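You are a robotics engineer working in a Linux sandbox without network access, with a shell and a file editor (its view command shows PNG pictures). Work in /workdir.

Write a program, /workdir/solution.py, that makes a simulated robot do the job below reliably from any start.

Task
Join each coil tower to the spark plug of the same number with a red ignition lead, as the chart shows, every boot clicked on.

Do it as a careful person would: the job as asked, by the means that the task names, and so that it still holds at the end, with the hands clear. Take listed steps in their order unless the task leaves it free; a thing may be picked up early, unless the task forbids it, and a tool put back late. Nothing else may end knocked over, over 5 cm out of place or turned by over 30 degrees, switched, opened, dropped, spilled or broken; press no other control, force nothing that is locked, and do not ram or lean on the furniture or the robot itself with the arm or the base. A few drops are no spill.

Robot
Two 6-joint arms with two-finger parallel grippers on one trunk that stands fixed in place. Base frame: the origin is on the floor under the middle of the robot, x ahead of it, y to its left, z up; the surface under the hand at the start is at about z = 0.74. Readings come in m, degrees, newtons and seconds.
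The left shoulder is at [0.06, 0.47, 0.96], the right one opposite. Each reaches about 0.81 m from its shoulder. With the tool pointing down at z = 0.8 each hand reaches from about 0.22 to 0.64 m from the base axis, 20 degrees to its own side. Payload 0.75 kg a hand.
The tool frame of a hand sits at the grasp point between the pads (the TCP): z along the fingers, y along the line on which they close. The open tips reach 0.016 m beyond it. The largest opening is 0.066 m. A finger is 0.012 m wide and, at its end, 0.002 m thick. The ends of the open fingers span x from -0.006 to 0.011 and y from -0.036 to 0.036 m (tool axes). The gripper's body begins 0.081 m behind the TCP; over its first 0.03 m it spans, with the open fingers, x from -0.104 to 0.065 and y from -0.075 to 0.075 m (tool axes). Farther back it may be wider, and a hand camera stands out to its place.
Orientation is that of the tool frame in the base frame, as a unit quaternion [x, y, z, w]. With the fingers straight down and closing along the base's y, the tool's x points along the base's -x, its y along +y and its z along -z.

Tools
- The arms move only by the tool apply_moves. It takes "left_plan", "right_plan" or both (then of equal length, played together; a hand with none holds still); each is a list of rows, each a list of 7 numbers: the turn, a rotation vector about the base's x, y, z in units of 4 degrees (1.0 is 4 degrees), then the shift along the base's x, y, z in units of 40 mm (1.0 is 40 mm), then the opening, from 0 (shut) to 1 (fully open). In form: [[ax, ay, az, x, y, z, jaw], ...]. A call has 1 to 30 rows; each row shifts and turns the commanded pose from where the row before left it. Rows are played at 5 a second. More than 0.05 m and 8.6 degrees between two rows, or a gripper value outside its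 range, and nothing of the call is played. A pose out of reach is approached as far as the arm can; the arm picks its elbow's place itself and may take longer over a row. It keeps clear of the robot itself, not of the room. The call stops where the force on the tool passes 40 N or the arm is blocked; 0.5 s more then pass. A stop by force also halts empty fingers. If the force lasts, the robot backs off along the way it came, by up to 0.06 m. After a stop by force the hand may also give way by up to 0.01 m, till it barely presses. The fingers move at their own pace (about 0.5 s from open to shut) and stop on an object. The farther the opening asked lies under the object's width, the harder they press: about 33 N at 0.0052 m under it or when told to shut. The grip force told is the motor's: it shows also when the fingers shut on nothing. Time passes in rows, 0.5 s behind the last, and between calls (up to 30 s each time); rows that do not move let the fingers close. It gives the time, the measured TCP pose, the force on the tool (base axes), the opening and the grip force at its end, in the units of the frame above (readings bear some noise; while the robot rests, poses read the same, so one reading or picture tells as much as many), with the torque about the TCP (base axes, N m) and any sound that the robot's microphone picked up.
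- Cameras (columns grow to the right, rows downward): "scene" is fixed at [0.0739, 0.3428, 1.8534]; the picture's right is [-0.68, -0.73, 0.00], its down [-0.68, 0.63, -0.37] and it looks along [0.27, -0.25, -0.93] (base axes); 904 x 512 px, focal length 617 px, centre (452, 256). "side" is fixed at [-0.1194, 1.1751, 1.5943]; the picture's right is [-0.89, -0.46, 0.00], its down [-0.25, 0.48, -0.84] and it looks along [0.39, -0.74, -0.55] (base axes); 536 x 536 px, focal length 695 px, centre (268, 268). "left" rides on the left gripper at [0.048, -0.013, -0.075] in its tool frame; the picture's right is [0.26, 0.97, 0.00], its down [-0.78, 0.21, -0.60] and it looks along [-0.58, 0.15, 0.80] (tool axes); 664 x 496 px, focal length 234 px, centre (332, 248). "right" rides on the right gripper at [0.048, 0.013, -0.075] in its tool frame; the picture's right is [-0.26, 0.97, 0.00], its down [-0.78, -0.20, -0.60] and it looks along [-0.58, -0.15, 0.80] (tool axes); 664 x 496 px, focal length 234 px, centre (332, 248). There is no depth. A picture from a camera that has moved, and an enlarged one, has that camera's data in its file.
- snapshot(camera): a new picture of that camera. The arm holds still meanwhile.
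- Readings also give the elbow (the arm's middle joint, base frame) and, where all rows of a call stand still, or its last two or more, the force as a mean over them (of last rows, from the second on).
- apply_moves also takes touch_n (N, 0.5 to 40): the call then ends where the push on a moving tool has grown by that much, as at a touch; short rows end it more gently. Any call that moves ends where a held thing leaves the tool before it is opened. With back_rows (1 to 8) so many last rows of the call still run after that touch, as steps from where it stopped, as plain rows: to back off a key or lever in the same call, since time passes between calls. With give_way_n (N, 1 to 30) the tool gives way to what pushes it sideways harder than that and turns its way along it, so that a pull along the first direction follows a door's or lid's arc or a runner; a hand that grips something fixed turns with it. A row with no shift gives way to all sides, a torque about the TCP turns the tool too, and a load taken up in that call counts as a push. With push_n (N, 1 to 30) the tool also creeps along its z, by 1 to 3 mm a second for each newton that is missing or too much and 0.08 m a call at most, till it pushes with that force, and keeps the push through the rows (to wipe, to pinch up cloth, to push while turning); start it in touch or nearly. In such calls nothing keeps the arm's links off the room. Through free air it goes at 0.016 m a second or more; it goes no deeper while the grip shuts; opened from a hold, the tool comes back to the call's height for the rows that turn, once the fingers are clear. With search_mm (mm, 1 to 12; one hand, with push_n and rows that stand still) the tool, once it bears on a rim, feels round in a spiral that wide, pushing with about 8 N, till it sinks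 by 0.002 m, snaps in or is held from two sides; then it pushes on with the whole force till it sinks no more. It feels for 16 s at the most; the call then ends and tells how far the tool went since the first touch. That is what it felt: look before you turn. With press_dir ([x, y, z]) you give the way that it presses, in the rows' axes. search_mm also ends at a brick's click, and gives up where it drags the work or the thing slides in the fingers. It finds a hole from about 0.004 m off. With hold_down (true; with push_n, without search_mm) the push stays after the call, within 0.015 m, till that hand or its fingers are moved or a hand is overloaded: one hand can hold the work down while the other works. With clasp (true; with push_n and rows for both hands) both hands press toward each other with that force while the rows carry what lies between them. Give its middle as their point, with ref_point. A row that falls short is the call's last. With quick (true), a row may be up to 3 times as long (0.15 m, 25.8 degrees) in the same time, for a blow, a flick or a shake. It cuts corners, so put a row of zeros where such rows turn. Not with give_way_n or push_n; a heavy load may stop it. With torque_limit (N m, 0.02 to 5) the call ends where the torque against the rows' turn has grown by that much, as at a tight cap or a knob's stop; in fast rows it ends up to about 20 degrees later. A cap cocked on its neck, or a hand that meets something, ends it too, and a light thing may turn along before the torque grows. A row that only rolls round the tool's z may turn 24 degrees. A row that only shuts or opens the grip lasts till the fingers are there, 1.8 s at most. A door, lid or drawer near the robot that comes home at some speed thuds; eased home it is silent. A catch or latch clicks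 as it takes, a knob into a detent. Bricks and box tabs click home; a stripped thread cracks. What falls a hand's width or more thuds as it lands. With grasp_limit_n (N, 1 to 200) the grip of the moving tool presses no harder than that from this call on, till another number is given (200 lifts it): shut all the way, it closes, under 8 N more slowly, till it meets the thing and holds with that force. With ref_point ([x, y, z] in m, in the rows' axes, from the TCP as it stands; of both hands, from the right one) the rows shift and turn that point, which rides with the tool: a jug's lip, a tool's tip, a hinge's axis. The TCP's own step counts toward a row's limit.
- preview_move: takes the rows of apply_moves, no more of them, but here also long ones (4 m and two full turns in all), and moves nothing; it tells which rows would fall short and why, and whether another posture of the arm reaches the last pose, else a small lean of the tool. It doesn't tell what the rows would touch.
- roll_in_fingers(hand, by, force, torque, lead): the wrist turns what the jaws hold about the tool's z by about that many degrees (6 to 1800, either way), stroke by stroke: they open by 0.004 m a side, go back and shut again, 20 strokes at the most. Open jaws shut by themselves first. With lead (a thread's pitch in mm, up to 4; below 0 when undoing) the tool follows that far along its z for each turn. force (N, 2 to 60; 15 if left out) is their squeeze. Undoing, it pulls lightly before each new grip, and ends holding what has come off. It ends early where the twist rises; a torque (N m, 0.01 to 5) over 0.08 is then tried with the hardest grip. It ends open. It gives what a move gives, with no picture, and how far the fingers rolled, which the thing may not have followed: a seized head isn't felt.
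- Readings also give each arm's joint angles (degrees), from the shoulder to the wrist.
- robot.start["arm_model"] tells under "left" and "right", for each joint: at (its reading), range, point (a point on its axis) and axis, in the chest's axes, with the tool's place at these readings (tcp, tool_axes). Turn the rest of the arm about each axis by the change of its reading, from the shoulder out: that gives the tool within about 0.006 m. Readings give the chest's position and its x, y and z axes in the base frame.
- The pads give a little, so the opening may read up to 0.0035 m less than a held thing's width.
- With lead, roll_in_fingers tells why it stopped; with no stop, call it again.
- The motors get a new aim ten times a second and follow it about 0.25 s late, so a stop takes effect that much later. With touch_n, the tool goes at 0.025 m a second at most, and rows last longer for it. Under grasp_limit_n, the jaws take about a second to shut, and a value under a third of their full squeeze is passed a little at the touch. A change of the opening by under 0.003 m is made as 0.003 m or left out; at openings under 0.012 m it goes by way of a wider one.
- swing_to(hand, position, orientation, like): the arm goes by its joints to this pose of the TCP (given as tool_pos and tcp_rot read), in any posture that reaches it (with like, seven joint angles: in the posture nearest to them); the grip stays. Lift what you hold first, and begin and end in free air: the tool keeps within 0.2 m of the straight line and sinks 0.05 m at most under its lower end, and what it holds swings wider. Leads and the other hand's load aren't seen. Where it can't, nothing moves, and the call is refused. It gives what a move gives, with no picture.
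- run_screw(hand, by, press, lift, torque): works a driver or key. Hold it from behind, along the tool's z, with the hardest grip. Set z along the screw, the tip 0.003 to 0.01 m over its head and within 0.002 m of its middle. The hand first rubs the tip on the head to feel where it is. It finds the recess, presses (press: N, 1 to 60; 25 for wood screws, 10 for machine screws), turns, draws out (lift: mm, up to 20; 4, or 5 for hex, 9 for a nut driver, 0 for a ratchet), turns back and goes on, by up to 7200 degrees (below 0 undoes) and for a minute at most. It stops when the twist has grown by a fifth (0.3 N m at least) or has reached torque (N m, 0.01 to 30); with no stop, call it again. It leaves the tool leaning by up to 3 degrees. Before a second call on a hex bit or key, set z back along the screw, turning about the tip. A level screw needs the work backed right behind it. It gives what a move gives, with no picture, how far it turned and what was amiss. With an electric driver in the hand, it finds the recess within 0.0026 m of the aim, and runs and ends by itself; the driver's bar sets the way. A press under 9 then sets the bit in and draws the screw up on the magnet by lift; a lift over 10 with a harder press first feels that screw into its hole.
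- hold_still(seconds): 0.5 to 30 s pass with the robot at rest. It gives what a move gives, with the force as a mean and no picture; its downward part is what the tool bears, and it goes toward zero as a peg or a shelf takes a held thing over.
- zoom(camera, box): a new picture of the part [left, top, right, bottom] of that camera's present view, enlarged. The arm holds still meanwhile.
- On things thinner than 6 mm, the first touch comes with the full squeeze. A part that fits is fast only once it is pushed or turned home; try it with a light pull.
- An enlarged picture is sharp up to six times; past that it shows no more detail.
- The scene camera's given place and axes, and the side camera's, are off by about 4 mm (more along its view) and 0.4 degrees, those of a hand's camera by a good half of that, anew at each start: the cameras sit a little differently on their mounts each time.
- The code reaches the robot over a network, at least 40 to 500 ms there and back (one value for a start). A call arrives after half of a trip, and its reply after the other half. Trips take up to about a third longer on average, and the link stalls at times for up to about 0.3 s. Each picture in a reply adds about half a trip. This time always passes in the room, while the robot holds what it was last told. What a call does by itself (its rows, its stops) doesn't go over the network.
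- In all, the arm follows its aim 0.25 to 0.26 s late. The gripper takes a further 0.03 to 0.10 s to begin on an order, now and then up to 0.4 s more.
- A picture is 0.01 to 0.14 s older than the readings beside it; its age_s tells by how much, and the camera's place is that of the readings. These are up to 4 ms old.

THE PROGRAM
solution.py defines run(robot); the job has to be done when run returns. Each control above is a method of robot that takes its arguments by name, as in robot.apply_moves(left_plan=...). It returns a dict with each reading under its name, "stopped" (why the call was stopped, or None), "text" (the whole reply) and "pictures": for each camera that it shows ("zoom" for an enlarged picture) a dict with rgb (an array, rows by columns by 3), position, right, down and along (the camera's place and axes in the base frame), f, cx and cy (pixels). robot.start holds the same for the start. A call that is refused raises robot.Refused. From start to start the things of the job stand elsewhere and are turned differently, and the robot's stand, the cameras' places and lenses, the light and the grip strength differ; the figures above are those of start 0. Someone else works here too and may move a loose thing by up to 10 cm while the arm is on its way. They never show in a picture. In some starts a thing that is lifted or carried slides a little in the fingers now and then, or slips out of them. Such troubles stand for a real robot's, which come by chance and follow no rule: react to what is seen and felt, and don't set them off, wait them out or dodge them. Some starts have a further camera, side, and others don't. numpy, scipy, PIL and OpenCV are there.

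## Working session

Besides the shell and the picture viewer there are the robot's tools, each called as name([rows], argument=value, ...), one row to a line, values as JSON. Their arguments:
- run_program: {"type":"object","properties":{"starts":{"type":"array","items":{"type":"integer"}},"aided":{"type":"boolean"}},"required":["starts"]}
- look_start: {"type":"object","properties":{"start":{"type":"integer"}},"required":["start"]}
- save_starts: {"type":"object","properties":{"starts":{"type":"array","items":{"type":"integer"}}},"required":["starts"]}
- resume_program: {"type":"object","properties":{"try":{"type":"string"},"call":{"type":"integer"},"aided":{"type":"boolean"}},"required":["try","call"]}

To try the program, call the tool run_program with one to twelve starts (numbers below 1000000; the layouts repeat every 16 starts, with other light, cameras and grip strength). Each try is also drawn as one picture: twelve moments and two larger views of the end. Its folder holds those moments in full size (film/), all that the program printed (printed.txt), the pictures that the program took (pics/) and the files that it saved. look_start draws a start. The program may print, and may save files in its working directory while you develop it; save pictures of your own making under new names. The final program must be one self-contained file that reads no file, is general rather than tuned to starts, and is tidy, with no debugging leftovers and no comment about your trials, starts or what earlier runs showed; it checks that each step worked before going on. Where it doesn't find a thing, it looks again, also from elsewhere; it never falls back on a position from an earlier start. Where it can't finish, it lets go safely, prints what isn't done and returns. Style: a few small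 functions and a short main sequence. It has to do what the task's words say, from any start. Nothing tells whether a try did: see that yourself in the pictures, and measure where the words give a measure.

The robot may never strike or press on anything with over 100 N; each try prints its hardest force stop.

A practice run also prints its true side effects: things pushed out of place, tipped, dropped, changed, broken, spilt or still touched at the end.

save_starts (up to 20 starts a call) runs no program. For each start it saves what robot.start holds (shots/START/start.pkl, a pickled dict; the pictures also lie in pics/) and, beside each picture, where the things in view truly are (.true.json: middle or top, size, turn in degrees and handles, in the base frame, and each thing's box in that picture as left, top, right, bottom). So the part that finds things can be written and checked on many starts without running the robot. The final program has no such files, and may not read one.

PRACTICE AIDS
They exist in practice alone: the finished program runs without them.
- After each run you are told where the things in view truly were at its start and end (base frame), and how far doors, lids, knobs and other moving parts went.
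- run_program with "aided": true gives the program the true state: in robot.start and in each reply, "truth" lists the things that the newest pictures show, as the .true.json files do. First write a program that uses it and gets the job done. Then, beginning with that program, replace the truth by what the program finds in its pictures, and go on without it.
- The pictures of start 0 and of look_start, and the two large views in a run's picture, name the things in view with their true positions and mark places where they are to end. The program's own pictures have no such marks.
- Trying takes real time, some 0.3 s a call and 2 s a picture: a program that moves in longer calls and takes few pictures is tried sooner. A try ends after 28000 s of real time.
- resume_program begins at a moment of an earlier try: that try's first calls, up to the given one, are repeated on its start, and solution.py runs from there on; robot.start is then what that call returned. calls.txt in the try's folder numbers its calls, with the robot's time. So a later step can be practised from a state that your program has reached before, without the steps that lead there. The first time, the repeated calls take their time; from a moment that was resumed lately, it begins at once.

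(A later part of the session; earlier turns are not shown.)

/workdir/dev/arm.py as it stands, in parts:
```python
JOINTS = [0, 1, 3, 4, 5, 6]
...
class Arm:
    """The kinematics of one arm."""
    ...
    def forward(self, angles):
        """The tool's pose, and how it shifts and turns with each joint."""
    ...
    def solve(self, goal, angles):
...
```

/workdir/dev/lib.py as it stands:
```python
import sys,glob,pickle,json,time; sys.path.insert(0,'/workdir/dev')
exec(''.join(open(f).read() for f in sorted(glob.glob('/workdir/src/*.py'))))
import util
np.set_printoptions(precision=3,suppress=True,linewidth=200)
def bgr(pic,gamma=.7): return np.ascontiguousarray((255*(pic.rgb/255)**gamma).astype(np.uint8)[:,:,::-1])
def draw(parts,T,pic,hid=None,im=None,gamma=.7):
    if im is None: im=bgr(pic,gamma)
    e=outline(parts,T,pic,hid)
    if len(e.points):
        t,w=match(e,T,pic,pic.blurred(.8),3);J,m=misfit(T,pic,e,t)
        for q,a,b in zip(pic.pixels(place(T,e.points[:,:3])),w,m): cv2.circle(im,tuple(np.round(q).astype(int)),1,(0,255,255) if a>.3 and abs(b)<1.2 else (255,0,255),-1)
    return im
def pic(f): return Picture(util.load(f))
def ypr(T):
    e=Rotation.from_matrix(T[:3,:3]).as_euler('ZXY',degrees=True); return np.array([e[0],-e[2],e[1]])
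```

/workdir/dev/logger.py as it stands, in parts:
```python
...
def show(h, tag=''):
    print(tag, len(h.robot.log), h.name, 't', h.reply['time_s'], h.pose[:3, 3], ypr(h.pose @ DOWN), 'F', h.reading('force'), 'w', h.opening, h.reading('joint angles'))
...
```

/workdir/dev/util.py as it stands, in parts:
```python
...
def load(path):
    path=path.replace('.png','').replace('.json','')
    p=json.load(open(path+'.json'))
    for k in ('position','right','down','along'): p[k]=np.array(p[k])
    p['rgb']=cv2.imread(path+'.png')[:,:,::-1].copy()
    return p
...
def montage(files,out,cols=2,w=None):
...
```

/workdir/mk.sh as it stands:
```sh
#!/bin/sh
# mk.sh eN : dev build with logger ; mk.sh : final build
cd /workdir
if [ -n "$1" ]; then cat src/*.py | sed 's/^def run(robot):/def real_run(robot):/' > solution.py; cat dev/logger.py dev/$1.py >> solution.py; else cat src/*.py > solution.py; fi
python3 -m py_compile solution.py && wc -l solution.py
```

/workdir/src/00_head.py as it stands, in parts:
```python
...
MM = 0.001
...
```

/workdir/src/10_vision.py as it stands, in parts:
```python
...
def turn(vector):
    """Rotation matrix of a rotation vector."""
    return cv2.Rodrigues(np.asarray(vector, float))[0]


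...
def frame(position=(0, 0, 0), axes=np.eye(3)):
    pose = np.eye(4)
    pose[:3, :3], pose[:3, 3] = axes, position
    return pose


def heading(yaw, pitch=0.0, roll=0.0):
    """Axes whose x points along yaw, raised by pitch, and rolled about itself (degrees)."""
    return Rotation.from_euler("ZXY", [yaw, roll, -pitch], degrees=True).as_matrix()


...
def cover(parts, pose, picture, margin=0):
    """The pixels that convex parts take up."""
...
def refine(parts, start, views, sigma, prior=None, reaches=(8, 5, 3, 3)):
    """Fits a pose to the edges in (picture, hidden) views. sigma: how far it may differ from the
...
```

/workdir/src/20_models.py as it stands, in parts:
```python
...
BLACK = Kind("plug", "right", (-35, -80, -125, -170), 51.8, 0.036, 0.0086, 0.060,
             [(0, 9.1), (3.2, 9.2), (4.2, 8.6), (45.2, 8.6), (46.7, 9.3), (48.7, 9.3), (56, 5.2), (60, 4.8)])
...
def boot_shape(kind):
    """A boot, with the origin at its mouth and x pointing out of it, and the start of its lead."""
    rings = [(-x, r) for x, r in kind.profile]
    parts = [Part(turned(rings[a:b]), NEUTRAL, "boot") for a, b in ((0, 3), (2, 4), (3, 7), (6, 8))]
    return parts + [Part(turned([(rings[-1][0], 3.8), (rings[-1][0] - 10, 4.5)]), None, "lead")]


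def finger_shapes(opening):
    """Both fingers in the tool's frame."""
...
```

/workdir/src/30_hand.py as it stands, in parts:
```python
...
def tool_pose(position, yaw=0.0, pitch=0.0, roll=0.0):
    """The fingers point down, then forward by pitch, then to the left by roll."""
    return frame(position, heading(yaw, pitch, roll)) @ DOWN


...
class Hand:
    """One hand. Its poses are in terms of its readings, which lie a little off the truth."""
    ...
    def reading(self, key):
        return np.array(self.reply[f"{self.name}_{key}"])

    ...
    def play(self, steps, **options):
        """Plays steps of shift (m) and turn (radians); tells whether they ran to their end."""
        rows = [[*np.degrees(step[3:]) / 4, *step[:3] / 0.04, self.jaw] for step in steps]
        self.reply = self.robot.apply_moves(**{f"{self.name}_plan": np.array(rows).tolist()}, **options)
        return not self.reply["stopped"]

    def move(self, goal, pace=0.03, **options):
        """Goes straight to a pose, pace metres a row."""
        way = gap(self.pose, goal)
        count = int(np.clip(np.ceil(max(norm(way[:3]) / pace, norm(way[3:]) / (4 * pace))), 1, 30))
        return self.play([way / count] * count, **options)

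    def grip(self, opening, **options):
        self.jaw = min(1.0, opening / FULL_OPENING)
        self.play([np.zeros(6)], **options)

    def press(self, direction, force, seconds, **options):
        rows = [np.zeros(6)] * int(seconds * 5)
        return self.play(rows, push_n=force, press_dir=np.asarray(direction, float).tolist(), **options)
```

View /workdir/pics/a.png

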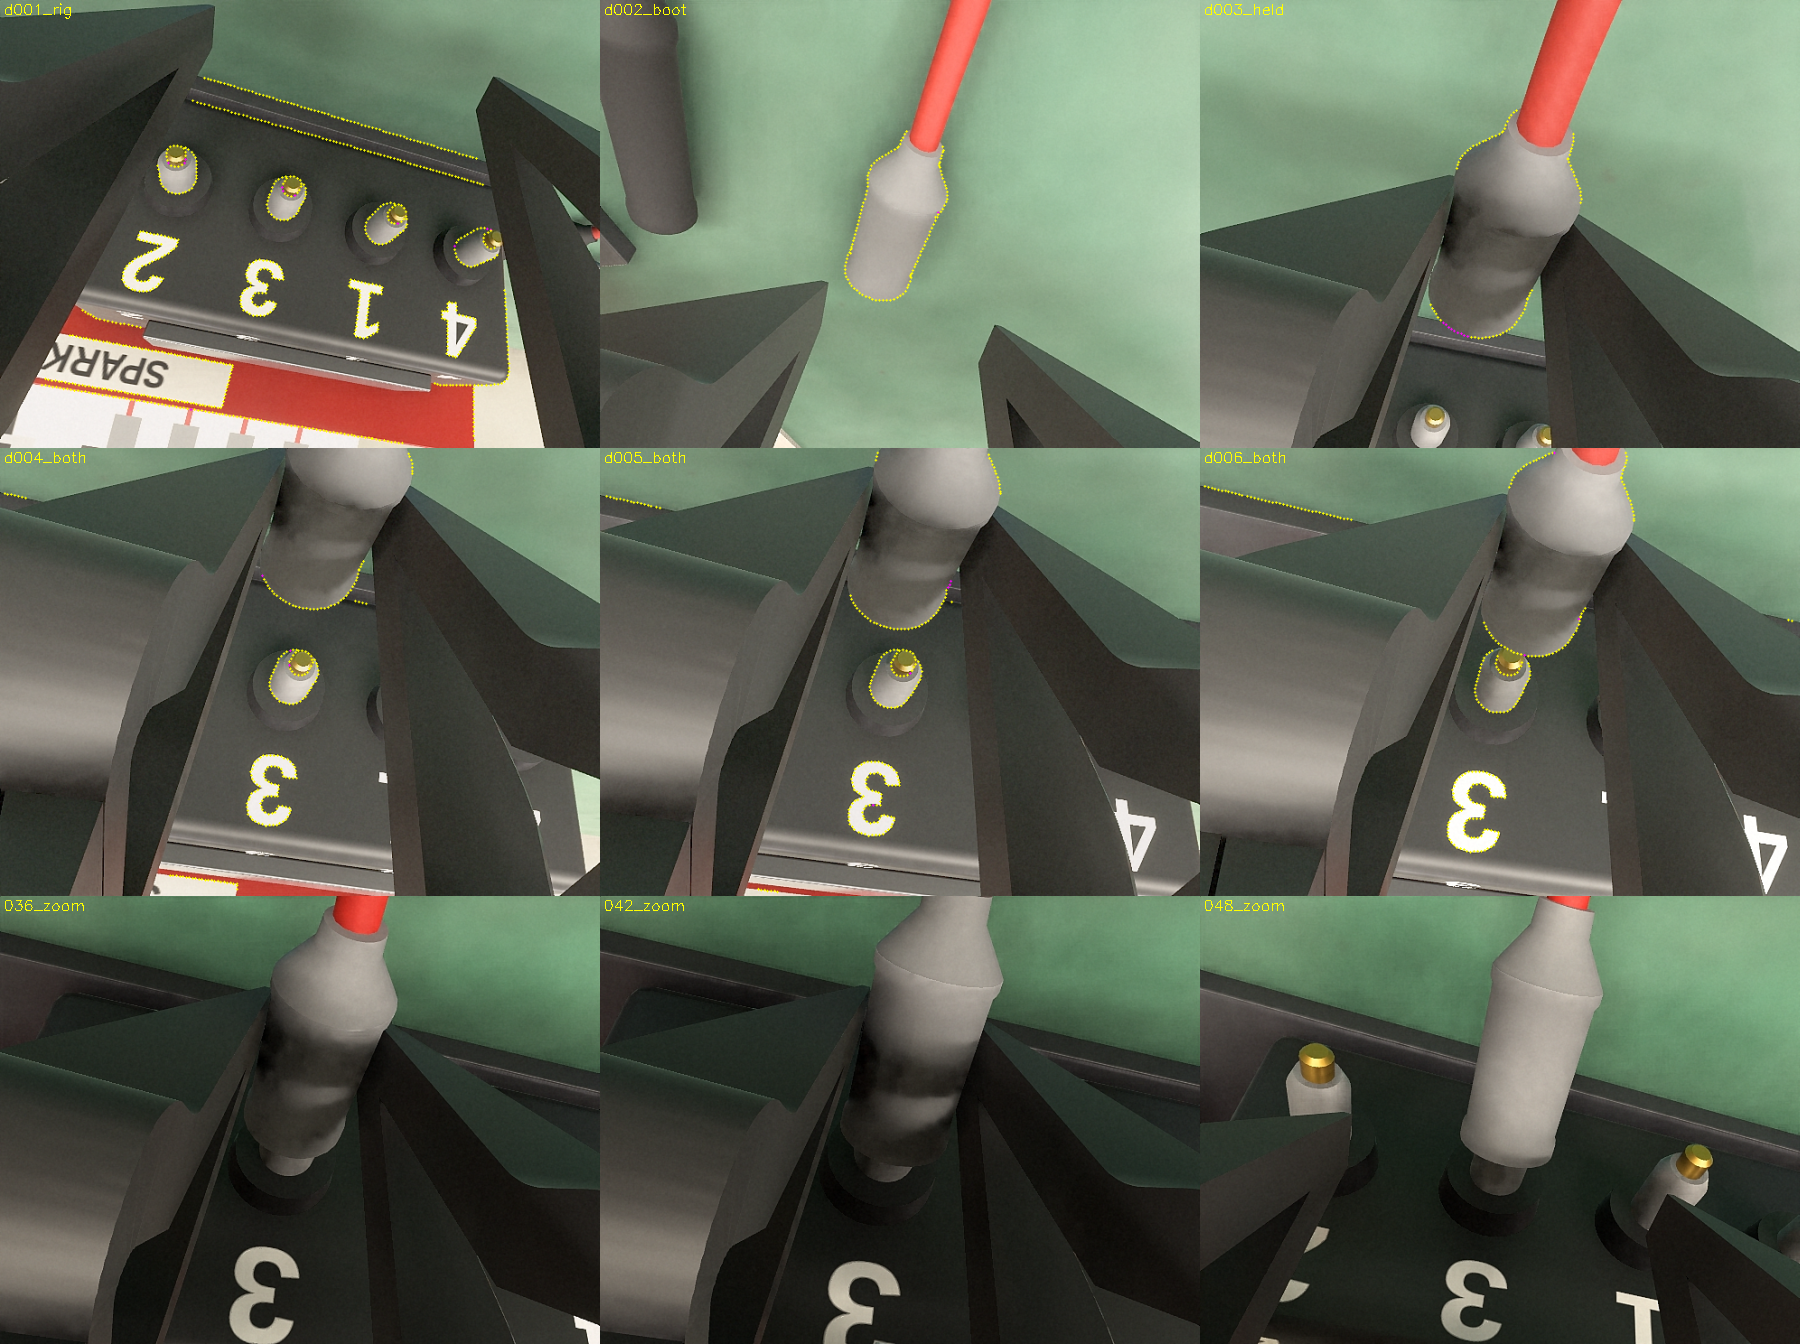

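View /workdir/pics/b.png

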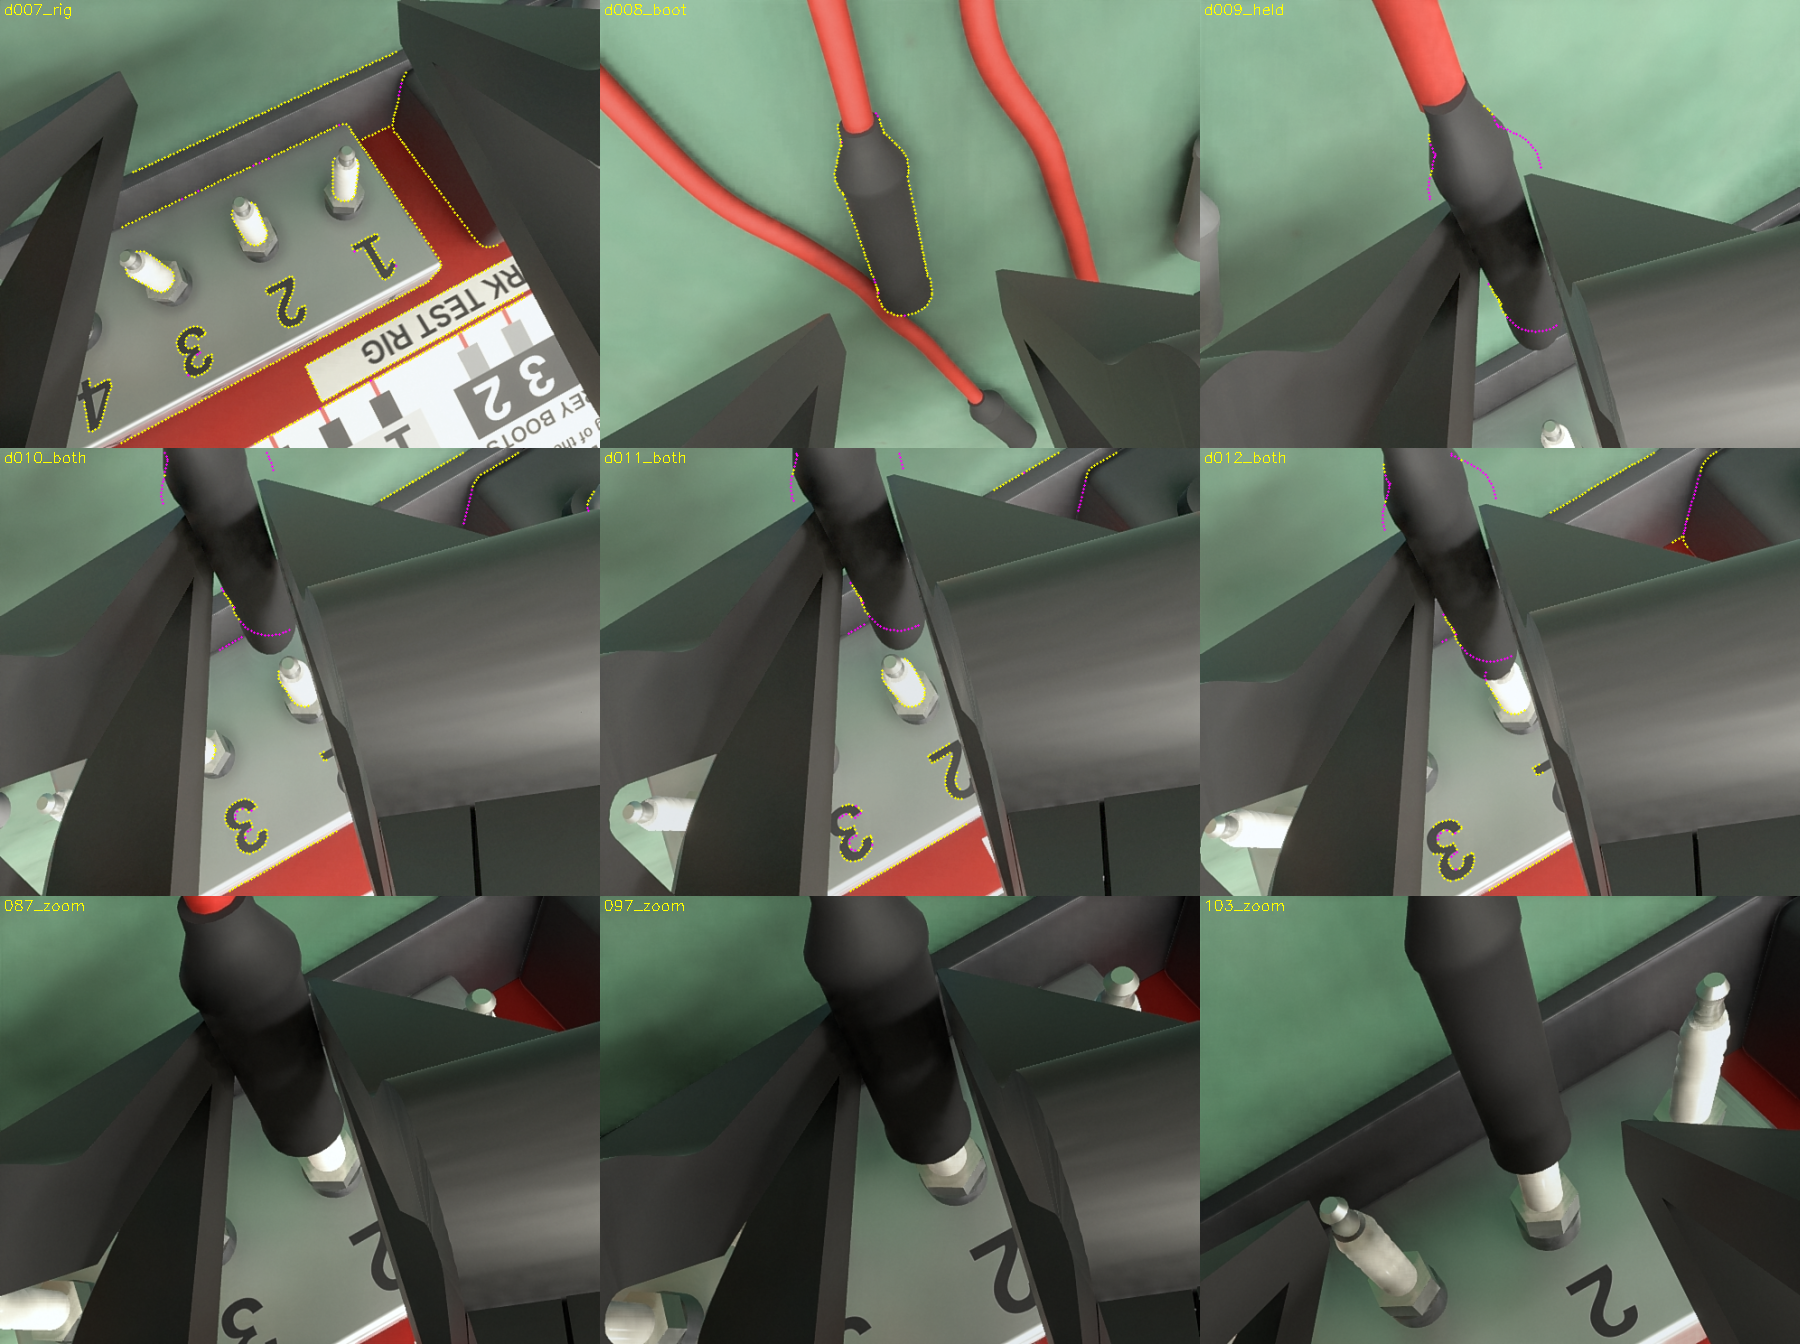

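```bash
cd /workdir; cat > dev/t4.py <<'EOF'
from lib import *
exec(open('/workdir/dev/arm.py').read())
log,st=pickle.load(open('/workdir/runs/009_start0/log.pkl','rb'))
for h,rng in(('left',range(22,38)),('right',range(66,84))):
    A=Arm(st['arm_model'][h],st['chest position']);prev=None;acc=np.zeros(6)
    for i in rng:
        n,kw,r=log[i]
        if n!='apply_moves': continue
        T=frame(r[h+'_tool_pos'],Rotation.from_quat(r[h+'_tcp_rot']).as_matrix());q=A.solve(T,np.radians(r[h+'_joint angles'])[JOINTS])
        J=A.forward(q)[1];W=np.r_[r[h+'_force'],r[h+'_moment']]
        if prev is not None:
            w=np.sum(kw[h+'_plan'],0);C=frame(C[:3,3]+w[3:6]*.04,turn(np.radians(w[:3]*4))@C[:3,:3])
        else: C=T
        d=A.solve(C,q)-q
        print(i+1,'p',T[:3,3]*1000,'c-q',np.round(np.degrees(d),2),'tau',np.round(-J.T@W,2),W)
        prev=q
EOF
cd dev; python3 t4.py
```

```text
24 p [478.1 156.2 797.7] c-q [0. 0. 0. 0. 0. 0.] tau [ 0.4  -0.43 -1.92 -0.17 -1.15 -0.07] [-4.5   4.1   1.1   0.05 -0.03  0.1 ]
25 p [484.3 155.8 797.3] c-q [-0.06 -0.17  0.06  0.03  0.15 -0.2 ] tau [ 0.48 -0.26 -2.03 -0.12 -1.19 -0.02] [-5.1   4.9   1.5  -0.05 -0.09  0.  ]
26 p [489.7 157.1 799. ] c-q [ 0.    0.06 -0.24 -0.15  0.24 -0.12] tau [ 0.63 -0.5  -2.07 -0.18 -1.2  -0.06] [-4.7   4.8   1.   -0.07  0.    0.04]
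27 p [495.  156.  799.2] c-q [-0.1   0.18 -0.36  0.19  0.18 -0.4 ] tau [ 0.   -0.52 -2.17 -0.28 -1.18 -0.05] [-5.9   4.2   1.   -0.06 -0.09  0.03]
28 p [497.3 154.9 797.9] c-q [-0.49  0.13 -0.35  0.33 -0.5  -0.85] tau [-0.22  0.4  -3.12 -0.38 -2.08 -0.08] [-10.8    7.1    4.4    0.    -0.15   0.08]
29 p [499.5 154.8 794.6] c-q [-0.9  -0.09 -0.55 -0.14 -1.23 -0.97] tau [-0.78 -0.07 -5.05 -0.79 -3.2  -0.16] [-16.8    9.9    5.6    0.01  -0.12   0.17]
31 p [502.1 155.3 791.2] c-q [-0.92 -0.33 -0.79 -0.12 -1.02 -0.99] tau [-0.9  -1.01 -5.76 -0.95 -3.32 -0.16] [-17.7   10.3    4.1   -0.11  -0.13   0.12]
32 p [505.2 156.  790.8] c-q [-0.91 -0.29 -0.9  -0.22 -1.2  -1.01] tau [-0.72 -0.6  -5.67 -0.9  -3.46 -0.16] [-18.    10.8    5.1   -0.1   -0.09   0.13]
33 p [505.7 156.1 790.2] c-q [-1.18 -0.1  -1.31 -0.14 -1.53 -1.2 ] tau [-1.47 -0.57 -7.77 -1.33 -4.84 -0.15] [-25.6   14.5    7.8   -0.12  -0.03   0.11]
34 p [508.2 155.8 789.2] c-q [-1.25 -0.3  -0.98 -0.57 -2.22 -0.99] tau [-0.92  0.25 -8.32 -1.27 -5.64 -0.16] [-28.3   17.5   10.7   -0.11   0.04   0.13]
36 p [508.5 156.  788.9] c-q [-0.82 -1.01  0.24 -0.63 -2.29 -0.55] tau [-1.19  3.38 -1.64 -0.63 -2.3  -0.14] [-12.2    5.4   11.     0.16   0.42   0.22]
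37 p [518.7 155.9 791.9] c-q [-0.04 -0.95  0.37 -0.17 -0.04 -0.16] tau [ 0.21 -1.04 -1.74 -0.21 -0.83 -0.06] [-3.7   2.9  -0.6  -0.07 -0.05  0.04]
38 p [511.5 157.7 822.9] c-q [ 0.62 -2.39  1.67  0.05 -0.04 -0.12] tau [-0.13  0.06  1.97  0.15  1.33 -0.03] [ 6.   -4.5  -1.8  -0.02 -0.01  0.03]
67 p [466.  -20.9 800. ] c-q [0. 0. 0. 0. 0. 0.] tau [ 0.38 -0.16 -1.71 -0.07 -1.04 -0.  ] [-4.   -5.2   1.6  -0.1   0.   -0.06]
68 p [473.8 -21.9 800.2] c-q [ 0.12  0.16 -0.21  0.1   0.41 -0.02] tau [ 0.24 -0.57 -1.98 -0.14 -0.98 -0.01] [-4.4  -5.4   0.8   0.06 -0.01  0.02]
69 p [476.9 -20.3 798.5] c-q [-0.03  0.07 -0.2   0.08  0.69  0.17] tau [-0.38 -0.73 -2.05 -0.19 -0.96  0.  ] [-5.2  -4.7   0.6   0.01 -0.03  0.  ]
70 p [477.9 -19.3 797.8] c-q [-0.56  0.09 -0.3  -0.34  0.52  0.54] tau [-1.35 -0.52 -2.13 -0.34 -0.95 -0.01] [-7.   -4.3   1.2   0.    0.   -0.01]
71 p [482.9 -18.9 795.6] c-q [-1.26 -0.25 -0.16  0.27  0.23 -0.22] tau [-0.8  -1.14 -2.41 -0.29 -1.02  0.03] [-6.1  -4.8   0.1   0.07  0.02  0.08]
73 p [486.6 -19.  795.5] c-q [-1.29 -0.21 -0.26  0.4   0.26 -0.46] tau [-1.74 -1.15 -3.04 -0.46 -1.3  -0.  ] [-9.3  -5.8   0.8   0.06 -0.03  0.02]
74 p [488.9 -17.8 794.3] c-q [-1.46 -0.31 -0.28  0.31  0.27 -0.45] tau [-1.99 -1.33 -2.91 -0.5  -1.18 -0.01] [-8.9  -4.8   0.3   0.06  0.01  0.03]
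75 p [493.4 -17.4 793.8] c-q [-1.43 -0.45 -0.1   0.19  0.27 -0.19] tau [-1.38 -1.3  -2.63 -0.37 -1.12  0.03] [-7.4  -4.7   0.1   0.05  0.01  0.07]
76 p [494.2 -16.9 793.8] c-q [-1.73 -0.24 -0.37  0.28 -0.12 -0.73] tau [-2.44 -0.96 -3.23 -0.57 -1.44 -0.01] [-11.3   -6.2    1.5    0.08  -0.06   0.01]
77 p [495.1 -16.2 793. ] c-q [-1.92 -0.15 -0.5  -0.37 -0.46 -0.12] tau [-2.83 -0.51 -4.44 -0.79 -2.32 -0.12] [-16.6  -10.5    4.     0.08  -0.08  -0.13]
78 p [495.9 -15.2 792.2] c-q [-2.24 -0.08 -0.66 -0.24 -0.8  -0.6 ] tau [-2.36  0.36 -5.04 -0.8  -2.98 -0.13] [-19.5  -14.7    6.8    0.11  -0.01  -0.1 ]
79 p [496.4 -14.7 791.4] c-q [-2.49  0.03 -0.83 -0.57 -1.32 -0.52] tau [-2.78  1.73 -6.15 -1.01 -4.06 -0.2 ] [-26.   -20.4   11.4    0.1    0.09  -0.15]
80 p [498.3 -14.2 790.1] c-q [-2.56  0.08 -1.08 -1.08 -1.26 -0.01] tau [-3.7   1.47 -6.05 -1.13 -4.03 -0.19] [-26.3  -18.5   11.    -0.04   0.21  -0.17]
82 p [499.2 -14.  789.3] c-q [-2.09 -0.82  0.38 -1.37 -1.32  0.63] tau [-3.41  3.25 -1.23 -0.77 -1.38 -0.16] [-13.7   -6.1    9.3   -0.13   0.32  -0.16]
83 p [514.8 -22.4 793.1] c-q [-0.49 -0.73  0.35 -0.69  0.33  0.46] tau [-0.92 -0.88 -1.45 -0.32 -0.67 -0.09] [-4.2  -1.9  -0.2   0.    0.07 -0.09]
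84 p [503.6 -38.8 819.2] c-q [ 0.39 -1.89  1.1  -0.7   0.59  1.14] tau [-1.16 -0.87  1.34 -0.12  1.13 -0.03] [ 4.3   6.8  -3.3   0.06 -0.01  0.  ]
```

```bash
cd /workdir; sed -n 24,30p runs/009_start0/calls.txt; cat > dev/e7.py <<'EOF'
def bare(robot, name, jaw):
    h = Hand.__new__(Hand); h.robot, h.name, h.reply, h.jaw = robot, name, robot.start, jaw; return h
def extra(h): return [l for l in h.reply['text'].split('\n') if not l.startswith(('left_', 'right_', 'chest', 'time_s', 'left joints', 'right joints', 'truth'))], [k for k in h.reply if not k.startswith(('left_', 'right_', 'chest', 'time_s'))]
def experiment(robot):
    h = bare(robot, 'left', 0); show(h); print(list(robot.start))
    for f in (6, 12, 18, 25, 30):
        h.press([1, 0, 0], f, 3, give_way_n=2); show(h, f); print(extra(h))
    robot.zoom(camera='left', box=[200, 150, 465, 348])
EOF
./mk.sh e7
```

```text
24 33.1 s apply_moves
25 34.1 s apply_moves
26 35.1 s apply_moves
27 36.1 s apply_moves
28 37.0 s apply_moves
29 38.2 s apply_moves
30 38.2 s zoom
421 solution.py
```

resume_program(try="009_start0", call=27, aided=true)

```text
start 0: the program ran to its end; ended at 51 s after 6 calls; force stops 1, the hardest at 40 N; side effects: ht lead2 coil is still touched; picture: runs/010_start0/film.png
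truly, at the start (base frame, m): red ignition lead middle [0.447, 0.582, 0.746]; grey coil boot middle [0.584, 0.53, 0.751], turned 82.0 degrees; black plug boot middle [0.591, 0.567, 0.75], turned 73.0 degrees; red ignition lead middle [0.476, 0.415, 0.744]; grey coil boot middle [0.62, 0.372, 0.75], turned -119.0 degrees; black plug boot middle [0.585, 0.318, 0.749], turned -119.0 degrees; red ignition lead middle [0.316, -0.101, 0.746]; grey coil boot middle [0.472, -0.12, 0.75], turned -109.0 degrees; black plug boot middle [0.423, -0.202, 0.75], turned -118.0 degrees; red ignition lead middle [0.422, -0.192, 0.744]; grey coil boot middle [0.572, -0.174, 0.75], turned -96.0 degrees; black plug boot middle [0.559, -0.237, 0.749], turned -94.0 degrees
truly, at the end (base frame, m): red ignition lead middle [0.447, 0.582, 0.746]; grey coil boot middle [0.584, 0.53, 0.751], turned 82.0 degrees; black plug boot middle [0.591, 0.567, 0.75], turned 73.0 degrees; red ignition lead middle [0.363, 0.129, 0.755]; grey coil boot middle [0.507, 0.156, 0.79], turned -92.0 degrees; black plug boot middle [0.373, 0.264, 0.75], turned 2.0 degrees; red ignition lead middle [0.316, -0.101, 0.746]; grey coil boot middle [0.472, -0.12, 0.75], turned -109.0 degrees; black plug boot middle [0.423, -0.202, 0.75], turned -118.0 degrees; red ignition lead middle [0.422, -0.192, 0.744]; grey coil boot middle [0.572, -0.174, 0.75], turned -96.0 degrees; black plug boot middle [0.559, -0.237, 0.749], turned -94.0 degrees; ignition lead chart middle [0.78, 0.059, 0.873], turned -86.0 degrees
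 0 left t 36.1 [0.4951 0.1561 0.7991] [-3.9 22.3  2.9] F [-5.8  4.2  1.2] w 0.0187 [ 41.5  38.8   0.   86.4 -24.   41.   53.3]
['stopped', 'text', 'time_s', 'left_tool_pos', 'left_tcp_rot', 'left_force', 'left_moment', 'left_gripper_width', 'left_grasp_force', 'left_joint angles', 'left_elbow', 'right_tool_pos', 'right_tcp_rot', 'right_force', 'right_moment', 'right_gripper_width', 'right_grasp_force', 'right_joint angles', 'right_elbow', "left joints allow a turn about the tool's z of", 'chest position', 'chest axes', 'truth', 'pictures', 'arm_model']
6 1 left t 39.6 [0.4994 0.1563 0.7981] [-4.1 21.5  3.2] F [-9.5  4.9  3.8] w 0.0187 [ 41.1  39.8   0.   84.4 -22.8  42.5  51.4]
([], ['stopped', 'text', "left joints allow a turn about the tool's z of", 'truth', 'pictures'])
12 2 left t 43.2 [0.5068 0.1565 0.7981] [-4.3 21.   3.7] F [-18.8   9.7   4. ] w 0.0187 [ 40.5  40.9   0.   82.1 -22.   44.   49.7]
([], ['stopped', 'text', "left joints allow a turn about the tool's z of", 'truth', 'pictures'])
18 3 left t 46.7 [0.5117 0.1563 0.7979] [-5.4 20.   4. ] F [-26.   10.3   3.7] w 0.0187 [ 39.9  41.8   0.   80.1 -20.5  45.3  46.7]
(['heard: snap'], ['stopped', 'text', "left joints allow a turn about the tool's z of", 'heard', 'truth', 'pictures'])
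25 4 left t 50.3 [0.5124 0.1563 0.7978] [-6.3 18.3  4.3] F [-29.7   6.9   5.1] w 0.0187 [ 39.6  42.5   0.   78.4 -18.4  47.2  43.7]
([], ['stopped', 'text', "left joints allow a turn about the tool's z of", 'truth', 'pictures'])
STOP 5 stopped in row 3 (left hand): the force on the tool passed its limit at 40 N (the readings are from after the stop); the commanded pose is now the measured one
30 5 left t 51.3 [0.517  0.1572 0.798 ] [-6.1 18.2  4.1] F [ 3.6 -1.2  0.7] w 0.0185 [ 39.1  43.    0.   77.4 -17.8  47.7  43. ]
(['stops so far: 1, the hardest at 40 N', 'stopped in row 3 (left hand): the force on the tool passed its limit at 40 N (the readings are from after the stop); the commanded pose is now the measured one'], ['stopped', 'text', "left joints allow a turn about the tool's z of", 'stops so far', 'stopped in row 3 (left hand)', 'truth', 'pictures'])
```

```bash
cd /workdir
cat > dev/e7.py <<'EOF'
def bare(robot, name, jaw):
    h = Hand.__new__(Hand); h.robot, h.name, h.reply, h.jaw = robot, name, robot.start, jaw; return h
def extra(h): return [l for l in h.reply['text'].split('\n') if not l.startswith(('left_', 'right_', 'chest', 'time_s', 'left joints', 'right joints', 'truth'))]
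def experiment(robot):
    h = bare(robot, 'left', 0); show(h)
    for f in (6, 10, 14, 18, 22, 26):
        h.press([1, 0, 0], f, 1.6, give_way_n=2); show(h, f); print(extra(h))
        if 'heard' in h.reply: break
    h.play([np.zeros(6)] * 3); show(h, 'still')
    h.press([1, 0, 0], 1, 2, give_way_n=1); show(h, 'ease'); print(extra(h))
    h.press([-1, 0, 0], 1, 1.6, give_way_n=1); show(h, 'pull'); print(extra(h))
    h.grip(.026); show(h, 'open')
    h.move(h.pose @ frame([0, 0, -.04]), .01); show(h)
    robot.zoom(camera='left', box=[200, 150, 465, 348])
    h.move(frame([0, 0, .1]) @ h.pose); h.move(tool_pose([.06, .2, 1]))
    h = bare(robot, 'right', .55); h.reply = robot.hold_still(seconds=.5)
    h.move(tool_pose([.4, -.2, .9], -28, 22))
    h.move(tool_pose([.4199, -.2088, .775], -33, 18)); h.move(tool_pose([.4199, -.2088, .765], -33, 18), .005)
    for k in range(3):
        h.press([0, 0, -1], 2, 1.6); show(h)
        for f in (8, 12, 16, 22, 200):
            h.grip(0, grasp_limit_n=f); print(f, h.opening, h.reading('grasp_force'))
        robot.zoom(camera='right', box=[200, 150, 465, 348])
        h.grip(.036); h.move(frame(heading(-33) @ [-.007, 0, .008]) @ h.pose)
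EOF
./mk.sh e7
```

```text
437 solution.py
```

resume_program(try="009_start0", call=27, aided=true)

```text
start 0: the program ran to its end; ended at 96 s after 44 calls; force stops 0; side effects: none; picture: runs/011_start0/film.png
truly, at the start (base frame, m): red ignition lead middle [0.447, 0.582, 0.746]; grey coil boot middle [0.584, 0.53, 0.751], turned 82.0 degrees; black plug boot middle [0.591, 0.567, 0.75], turned 73.0 degrees; red ignition lead middle [0.476, 0.415, 0.744]; grey coil boot middle [0.62, 0.372, 0.75], turned -119.0 degrees; black plug boot middle [0.585, 0.318, 0.749], turned -119.0 degrees; red ignition lead middle [0.316, -0.101, 0.746]; grey coil boot middle [0.472, -0.12, 0.75], turned -109.0 degrees; black plug boot middle [0.423, -0.202, 0.75], turned -118.0 degrees; red ignition lead middle [0.422, -0.192, 0.744]; grey coil boot middle [0.572, -0.174, 0.75], turned -96.0 degrees; black plug boot middle [0.559, -0.237, 0.749], turned -94.0 degrees
truly, at the end (base frame, m): red ignition lead middle [0.447, 0.582, 0.746]; grey coil boot middle [0.584, 0.53, 0.751], turned 82.0 degrees; black plug boot middle [0.591, 0.567, 0.75], turned 73.0 degrees; red ignition lead middle [0.363, 0.129, 0.755]; grey coil boot middle [0.507, 0.156, 0.79], turned -92.0 degrees; black plug boot middle [0.373, 0.264, 0.75], turned 2.0 degrees; red ignition lead middle [0.316, -0.101, 0.746]; grey coil boot middle [0.472, -0.12, 0.751], turned -109.0 degrees; black plug boot middle [0.422, -0.202, 0.75], turned -117.0 degrees; red ignition lead middle [0.422, -0.193, 0.744]; grey coil boot middle [0.572, -0.174, 0.751], turned -96.0 degrees; black plug boot middle [0.559, -0.237, 0.75], turned -93.0 degrees; ignition lead chart middle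 [0.78, 0.059, 0.873], turned -86.0 degrees
 0 left t 36.1 [0.4951 0.1561 0.7991] [-3.9 22.3  2.9] F [-5.8  4.2  1.2] w 0.0187 [ 41.5  38.8   0.   86.4 -24.   41.   53.3]
6 1 left t 38.2 [0.4987 0.156  0.7979] [-4.  21.6  3.3] F [-10.    5.6   3.9] w 0.0187 [ 41.2  39.8   0.   84.6 -23.   42.4  51.7]
[]
10 2 left t 40.4 [0.5055 0.1566 0.7978] [-4.2 21.1  3.3] F [-14.1   9.5   3.3] w 0.0187 [ 40.5  40.6   0.   82.8 -22.   43.3  50. ]
[]
14 3 left t 42.5 [0.5066 0.1565 0.798 ] [-4.8 20.4  3.5] F [-18.8   8.4   3.1] w 0.0187 [ 40.3  41.    0.   81.8 -20.9  44.3  48.1]
[]
18 4 left t 44.7 [0.5079 0.1567 0.7977] [-5.5 19.5  3.6] F [-24.4   9.9   3.6] w 0.0187 [ 40.   41.4   0.   80.9 -19.7  45.1  46.3]
[]
22 5 left t 46.9 [0.5122 0.1563 0.7977] [-5.8 18.7  3.7] F [-28.3   9.7   6. ] w 0.0187 [ 39.5  42.2   0.   79.  -18.5  46.5  44.4]
['heard: snap']
still 6 left t 48.0 [0.5122 0.1563 0.7977] [-5.8 18.7  3.7] F [-27.1   9.5   6.9] w 0.0187 [ 39.5  42.2   0.   79.  -18.5  46.5  44.4]
ease 7 left t 50.6 [0.5114 0.1568 0.7981] [-5.9 19.7  2.9] F [-8.8 -0.2 -9.4] w 0.0187 [ 39.5  41.4   0.   80.9 -18.9  44.2  45. ]
[]
pull 8 left t 52.7 [0.5115 0.157  0.7977] [-5.5 20.3  2.4] F [-0.9 -8.1 -1. ] w 0.0187 [ 39.5  41.1   0.   81.6 -19.4  43.2  46.1]
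[]
open 9 left t 53.7 [0.5169 0.1607 0.7984] [-5.2 20.9  2.4] F [ 2.4 -8.1 -3.9] w 0.0265 [ 38.9  41.1   0.   81.6 -19.8  42.5  46.1]
 10 left t 55.0 [0.5156 0.1733 0.8363] [-3.7 21.5  3. ] F [ 4.9 -4.9 -2.7] w 0.0257 [ 38.3  36.    0.   83.  -19.9  46.4  45.9]
 18 right t 69.1 [ 0.421  -0.2095  0.7588] [-33.   18.1   0.3] F [-4.5 -3.6  6.5] w 0.0361 [ 43.6  35.5   0.  101.9 -27.2  41.3  97. ]
8 0.0143 6.3
12 0.0135 9.2
16 0.0125 15.0
22 0.0122 18.1
200 0.0112 33.4
 27 right t 78.6 [ 0.4205 -0.2121  0.7578] [-33.9  18.1  -0.2] F [-0.2 -1.6  6.5] w 0.0354 [ 43.4  35.7   0.  101.7 -27.   42.   97.4]
8 0.0146 4.8
12 0.0135 9.3
16 0.0125 15.5
22 0.0122 17.8
200 0.0112 32.8
 36 right t 87.5 [ 0.4138 -0.2042  0.7578] [-33.5  18.    0.4] F [ 0.3 -0.4  3.2] w 0.0359 [ 44.7  35.5   0.  102.2 -27.   41.4  98.5]
8 0.0143 5.8
12 0.0135 9.6
16 0.0125 15.1
22 0.0122 18.0
200 0.0109 32.8
```

```bash
cd /workdir; cat > dev/t5.py <<'EOF'
from lib import *
import types
log,st=pickle.load(open('/workdir/runs/009_start0/log.pkl','rb'))
st['pictures']={n:util.load(f'/workdir/runs/009_start0/pics/000_{n}') for n in('left','right')}
h=Hand(types.SimpleNamespace(start=st),'right')
fs=sorted(glob.glob('/workdir/runs/009_start0/pics/*zoom.png'));k=0;V=[]
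for n,kw,r in log:
    if n=='apply_moves': h.reply=r
    if n=='zoom':
        if k in(12,13,14,15):
            p=pic(fs[k]);p.pose=h.mount;V.append((p,cover(finger_shapes(h.opening),np.eye(4),p,6)))
        k+=1
PAD=np.array([3,0,8])*MM
held=inv(frame([-.03,0,0])@tool_pose((0,0,0),0,22,0)@frame(-PAD))
best=None
for sy in(.62,.66,.7,.74):
    for sz in(1,1.1,1.2,1.3,1.4):
        S=[p._replace(points=p.points*[1,sy,sz]) if p.name=='boot' else p for p in boot_shape(BLACK)]
        f=refine(S,held,V,[.004,.001,.003,.01,4,1.5],None,(16,12,8,5,3,2))
        D=inv(held)@f.pose;print(sy,sz,round(f.share,3),D[:3,3]*1000,ypr(D))
        if best is None or f.share>best[0].share: best=f,S
util.montage([draw(best[1],best[0].pose,*v) for v in V[:2]],'/workdir/pics/a.png',2,900)
EOF
cd dev; python3 t5.py
```

```text
0.62 1 0.612 [-3.461 -0.027  2.756] [-0.877 -2.598 -0.02 ]
0.62 1.1 0.55 [-3.631 -0.181  1.836] [-1.094 -3.252 -0.032]
0.62 1.2 0.513 [-3.658 -0.326  0.825] [-1.251 -4.163 -0.045]
0.62 1.3 0.476 [-3.685 -0.451 -0.166] [-1.38  -5.148 -0.061]
0.62 1.4 0.424 [-3.643 -0.598 -1.211] [-1.505 -6.041 -0.079]
0.66 1 0.765 [-0.49  -0.155  1.417] [-0.148 -0.203 -0.   ]
0.66 1.1 0.617 [-0.48  -0.322  0.475] [-0.328 -0.965 -0.003]
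0.66 1.2 0.544 [-0.459 -0.487 -0.54 ] [-0.496 -1.719 -0.007]
0.66 1.3 0.504 [-0.377 -0.639 -1.56 ] [-0.62  -2.433 -0.013]
0.66 1.4 0.465 [-0.409 -0.775 -2.582] [-0.788 -3.589 -0.024]
0.7 1 0.736 [ 2.152 -0.272  0.193] [ 0.527  2.199 -0.01 ]
0.7 1.1 0.727 [ 2.575 -0.473 -0.909] [ 0.422  1.486 -0.005]
0.7 1.2 0.605 [ 2.705 -0.617 -1.83 ] [ 0.328  1.055 -0.003]
0.7 1.3 0.53 [ 2.703 -0.771 -2.834] [ 0.156  0.152 -0.   ]
0.7 1.4 0.511 [ 2.945 -0.977 -3.944] [ 0.032 -0.28   0.   ]
0.74 1 0.618 [ 4.775 -0.32  -0.938] [ 1.306  4.614 -0.053]
0.74 1.1 0.676 [ 5.17  -0.553 -2.041] [ 1.169  4.049 -0.042]
0.74 1.2 0.665 [ 5.659 -0.783 -3.182] [ 1.056  3.507 -0.032]
0.74 1.3 0.581 [ 5.727 -0.903 -4.056] [ 0.971  3.172 -0.027]
0.74 1.4 0.526 [ 6.021 -1.084 -5.114] [ 0.882  2.737 -0.021]
```

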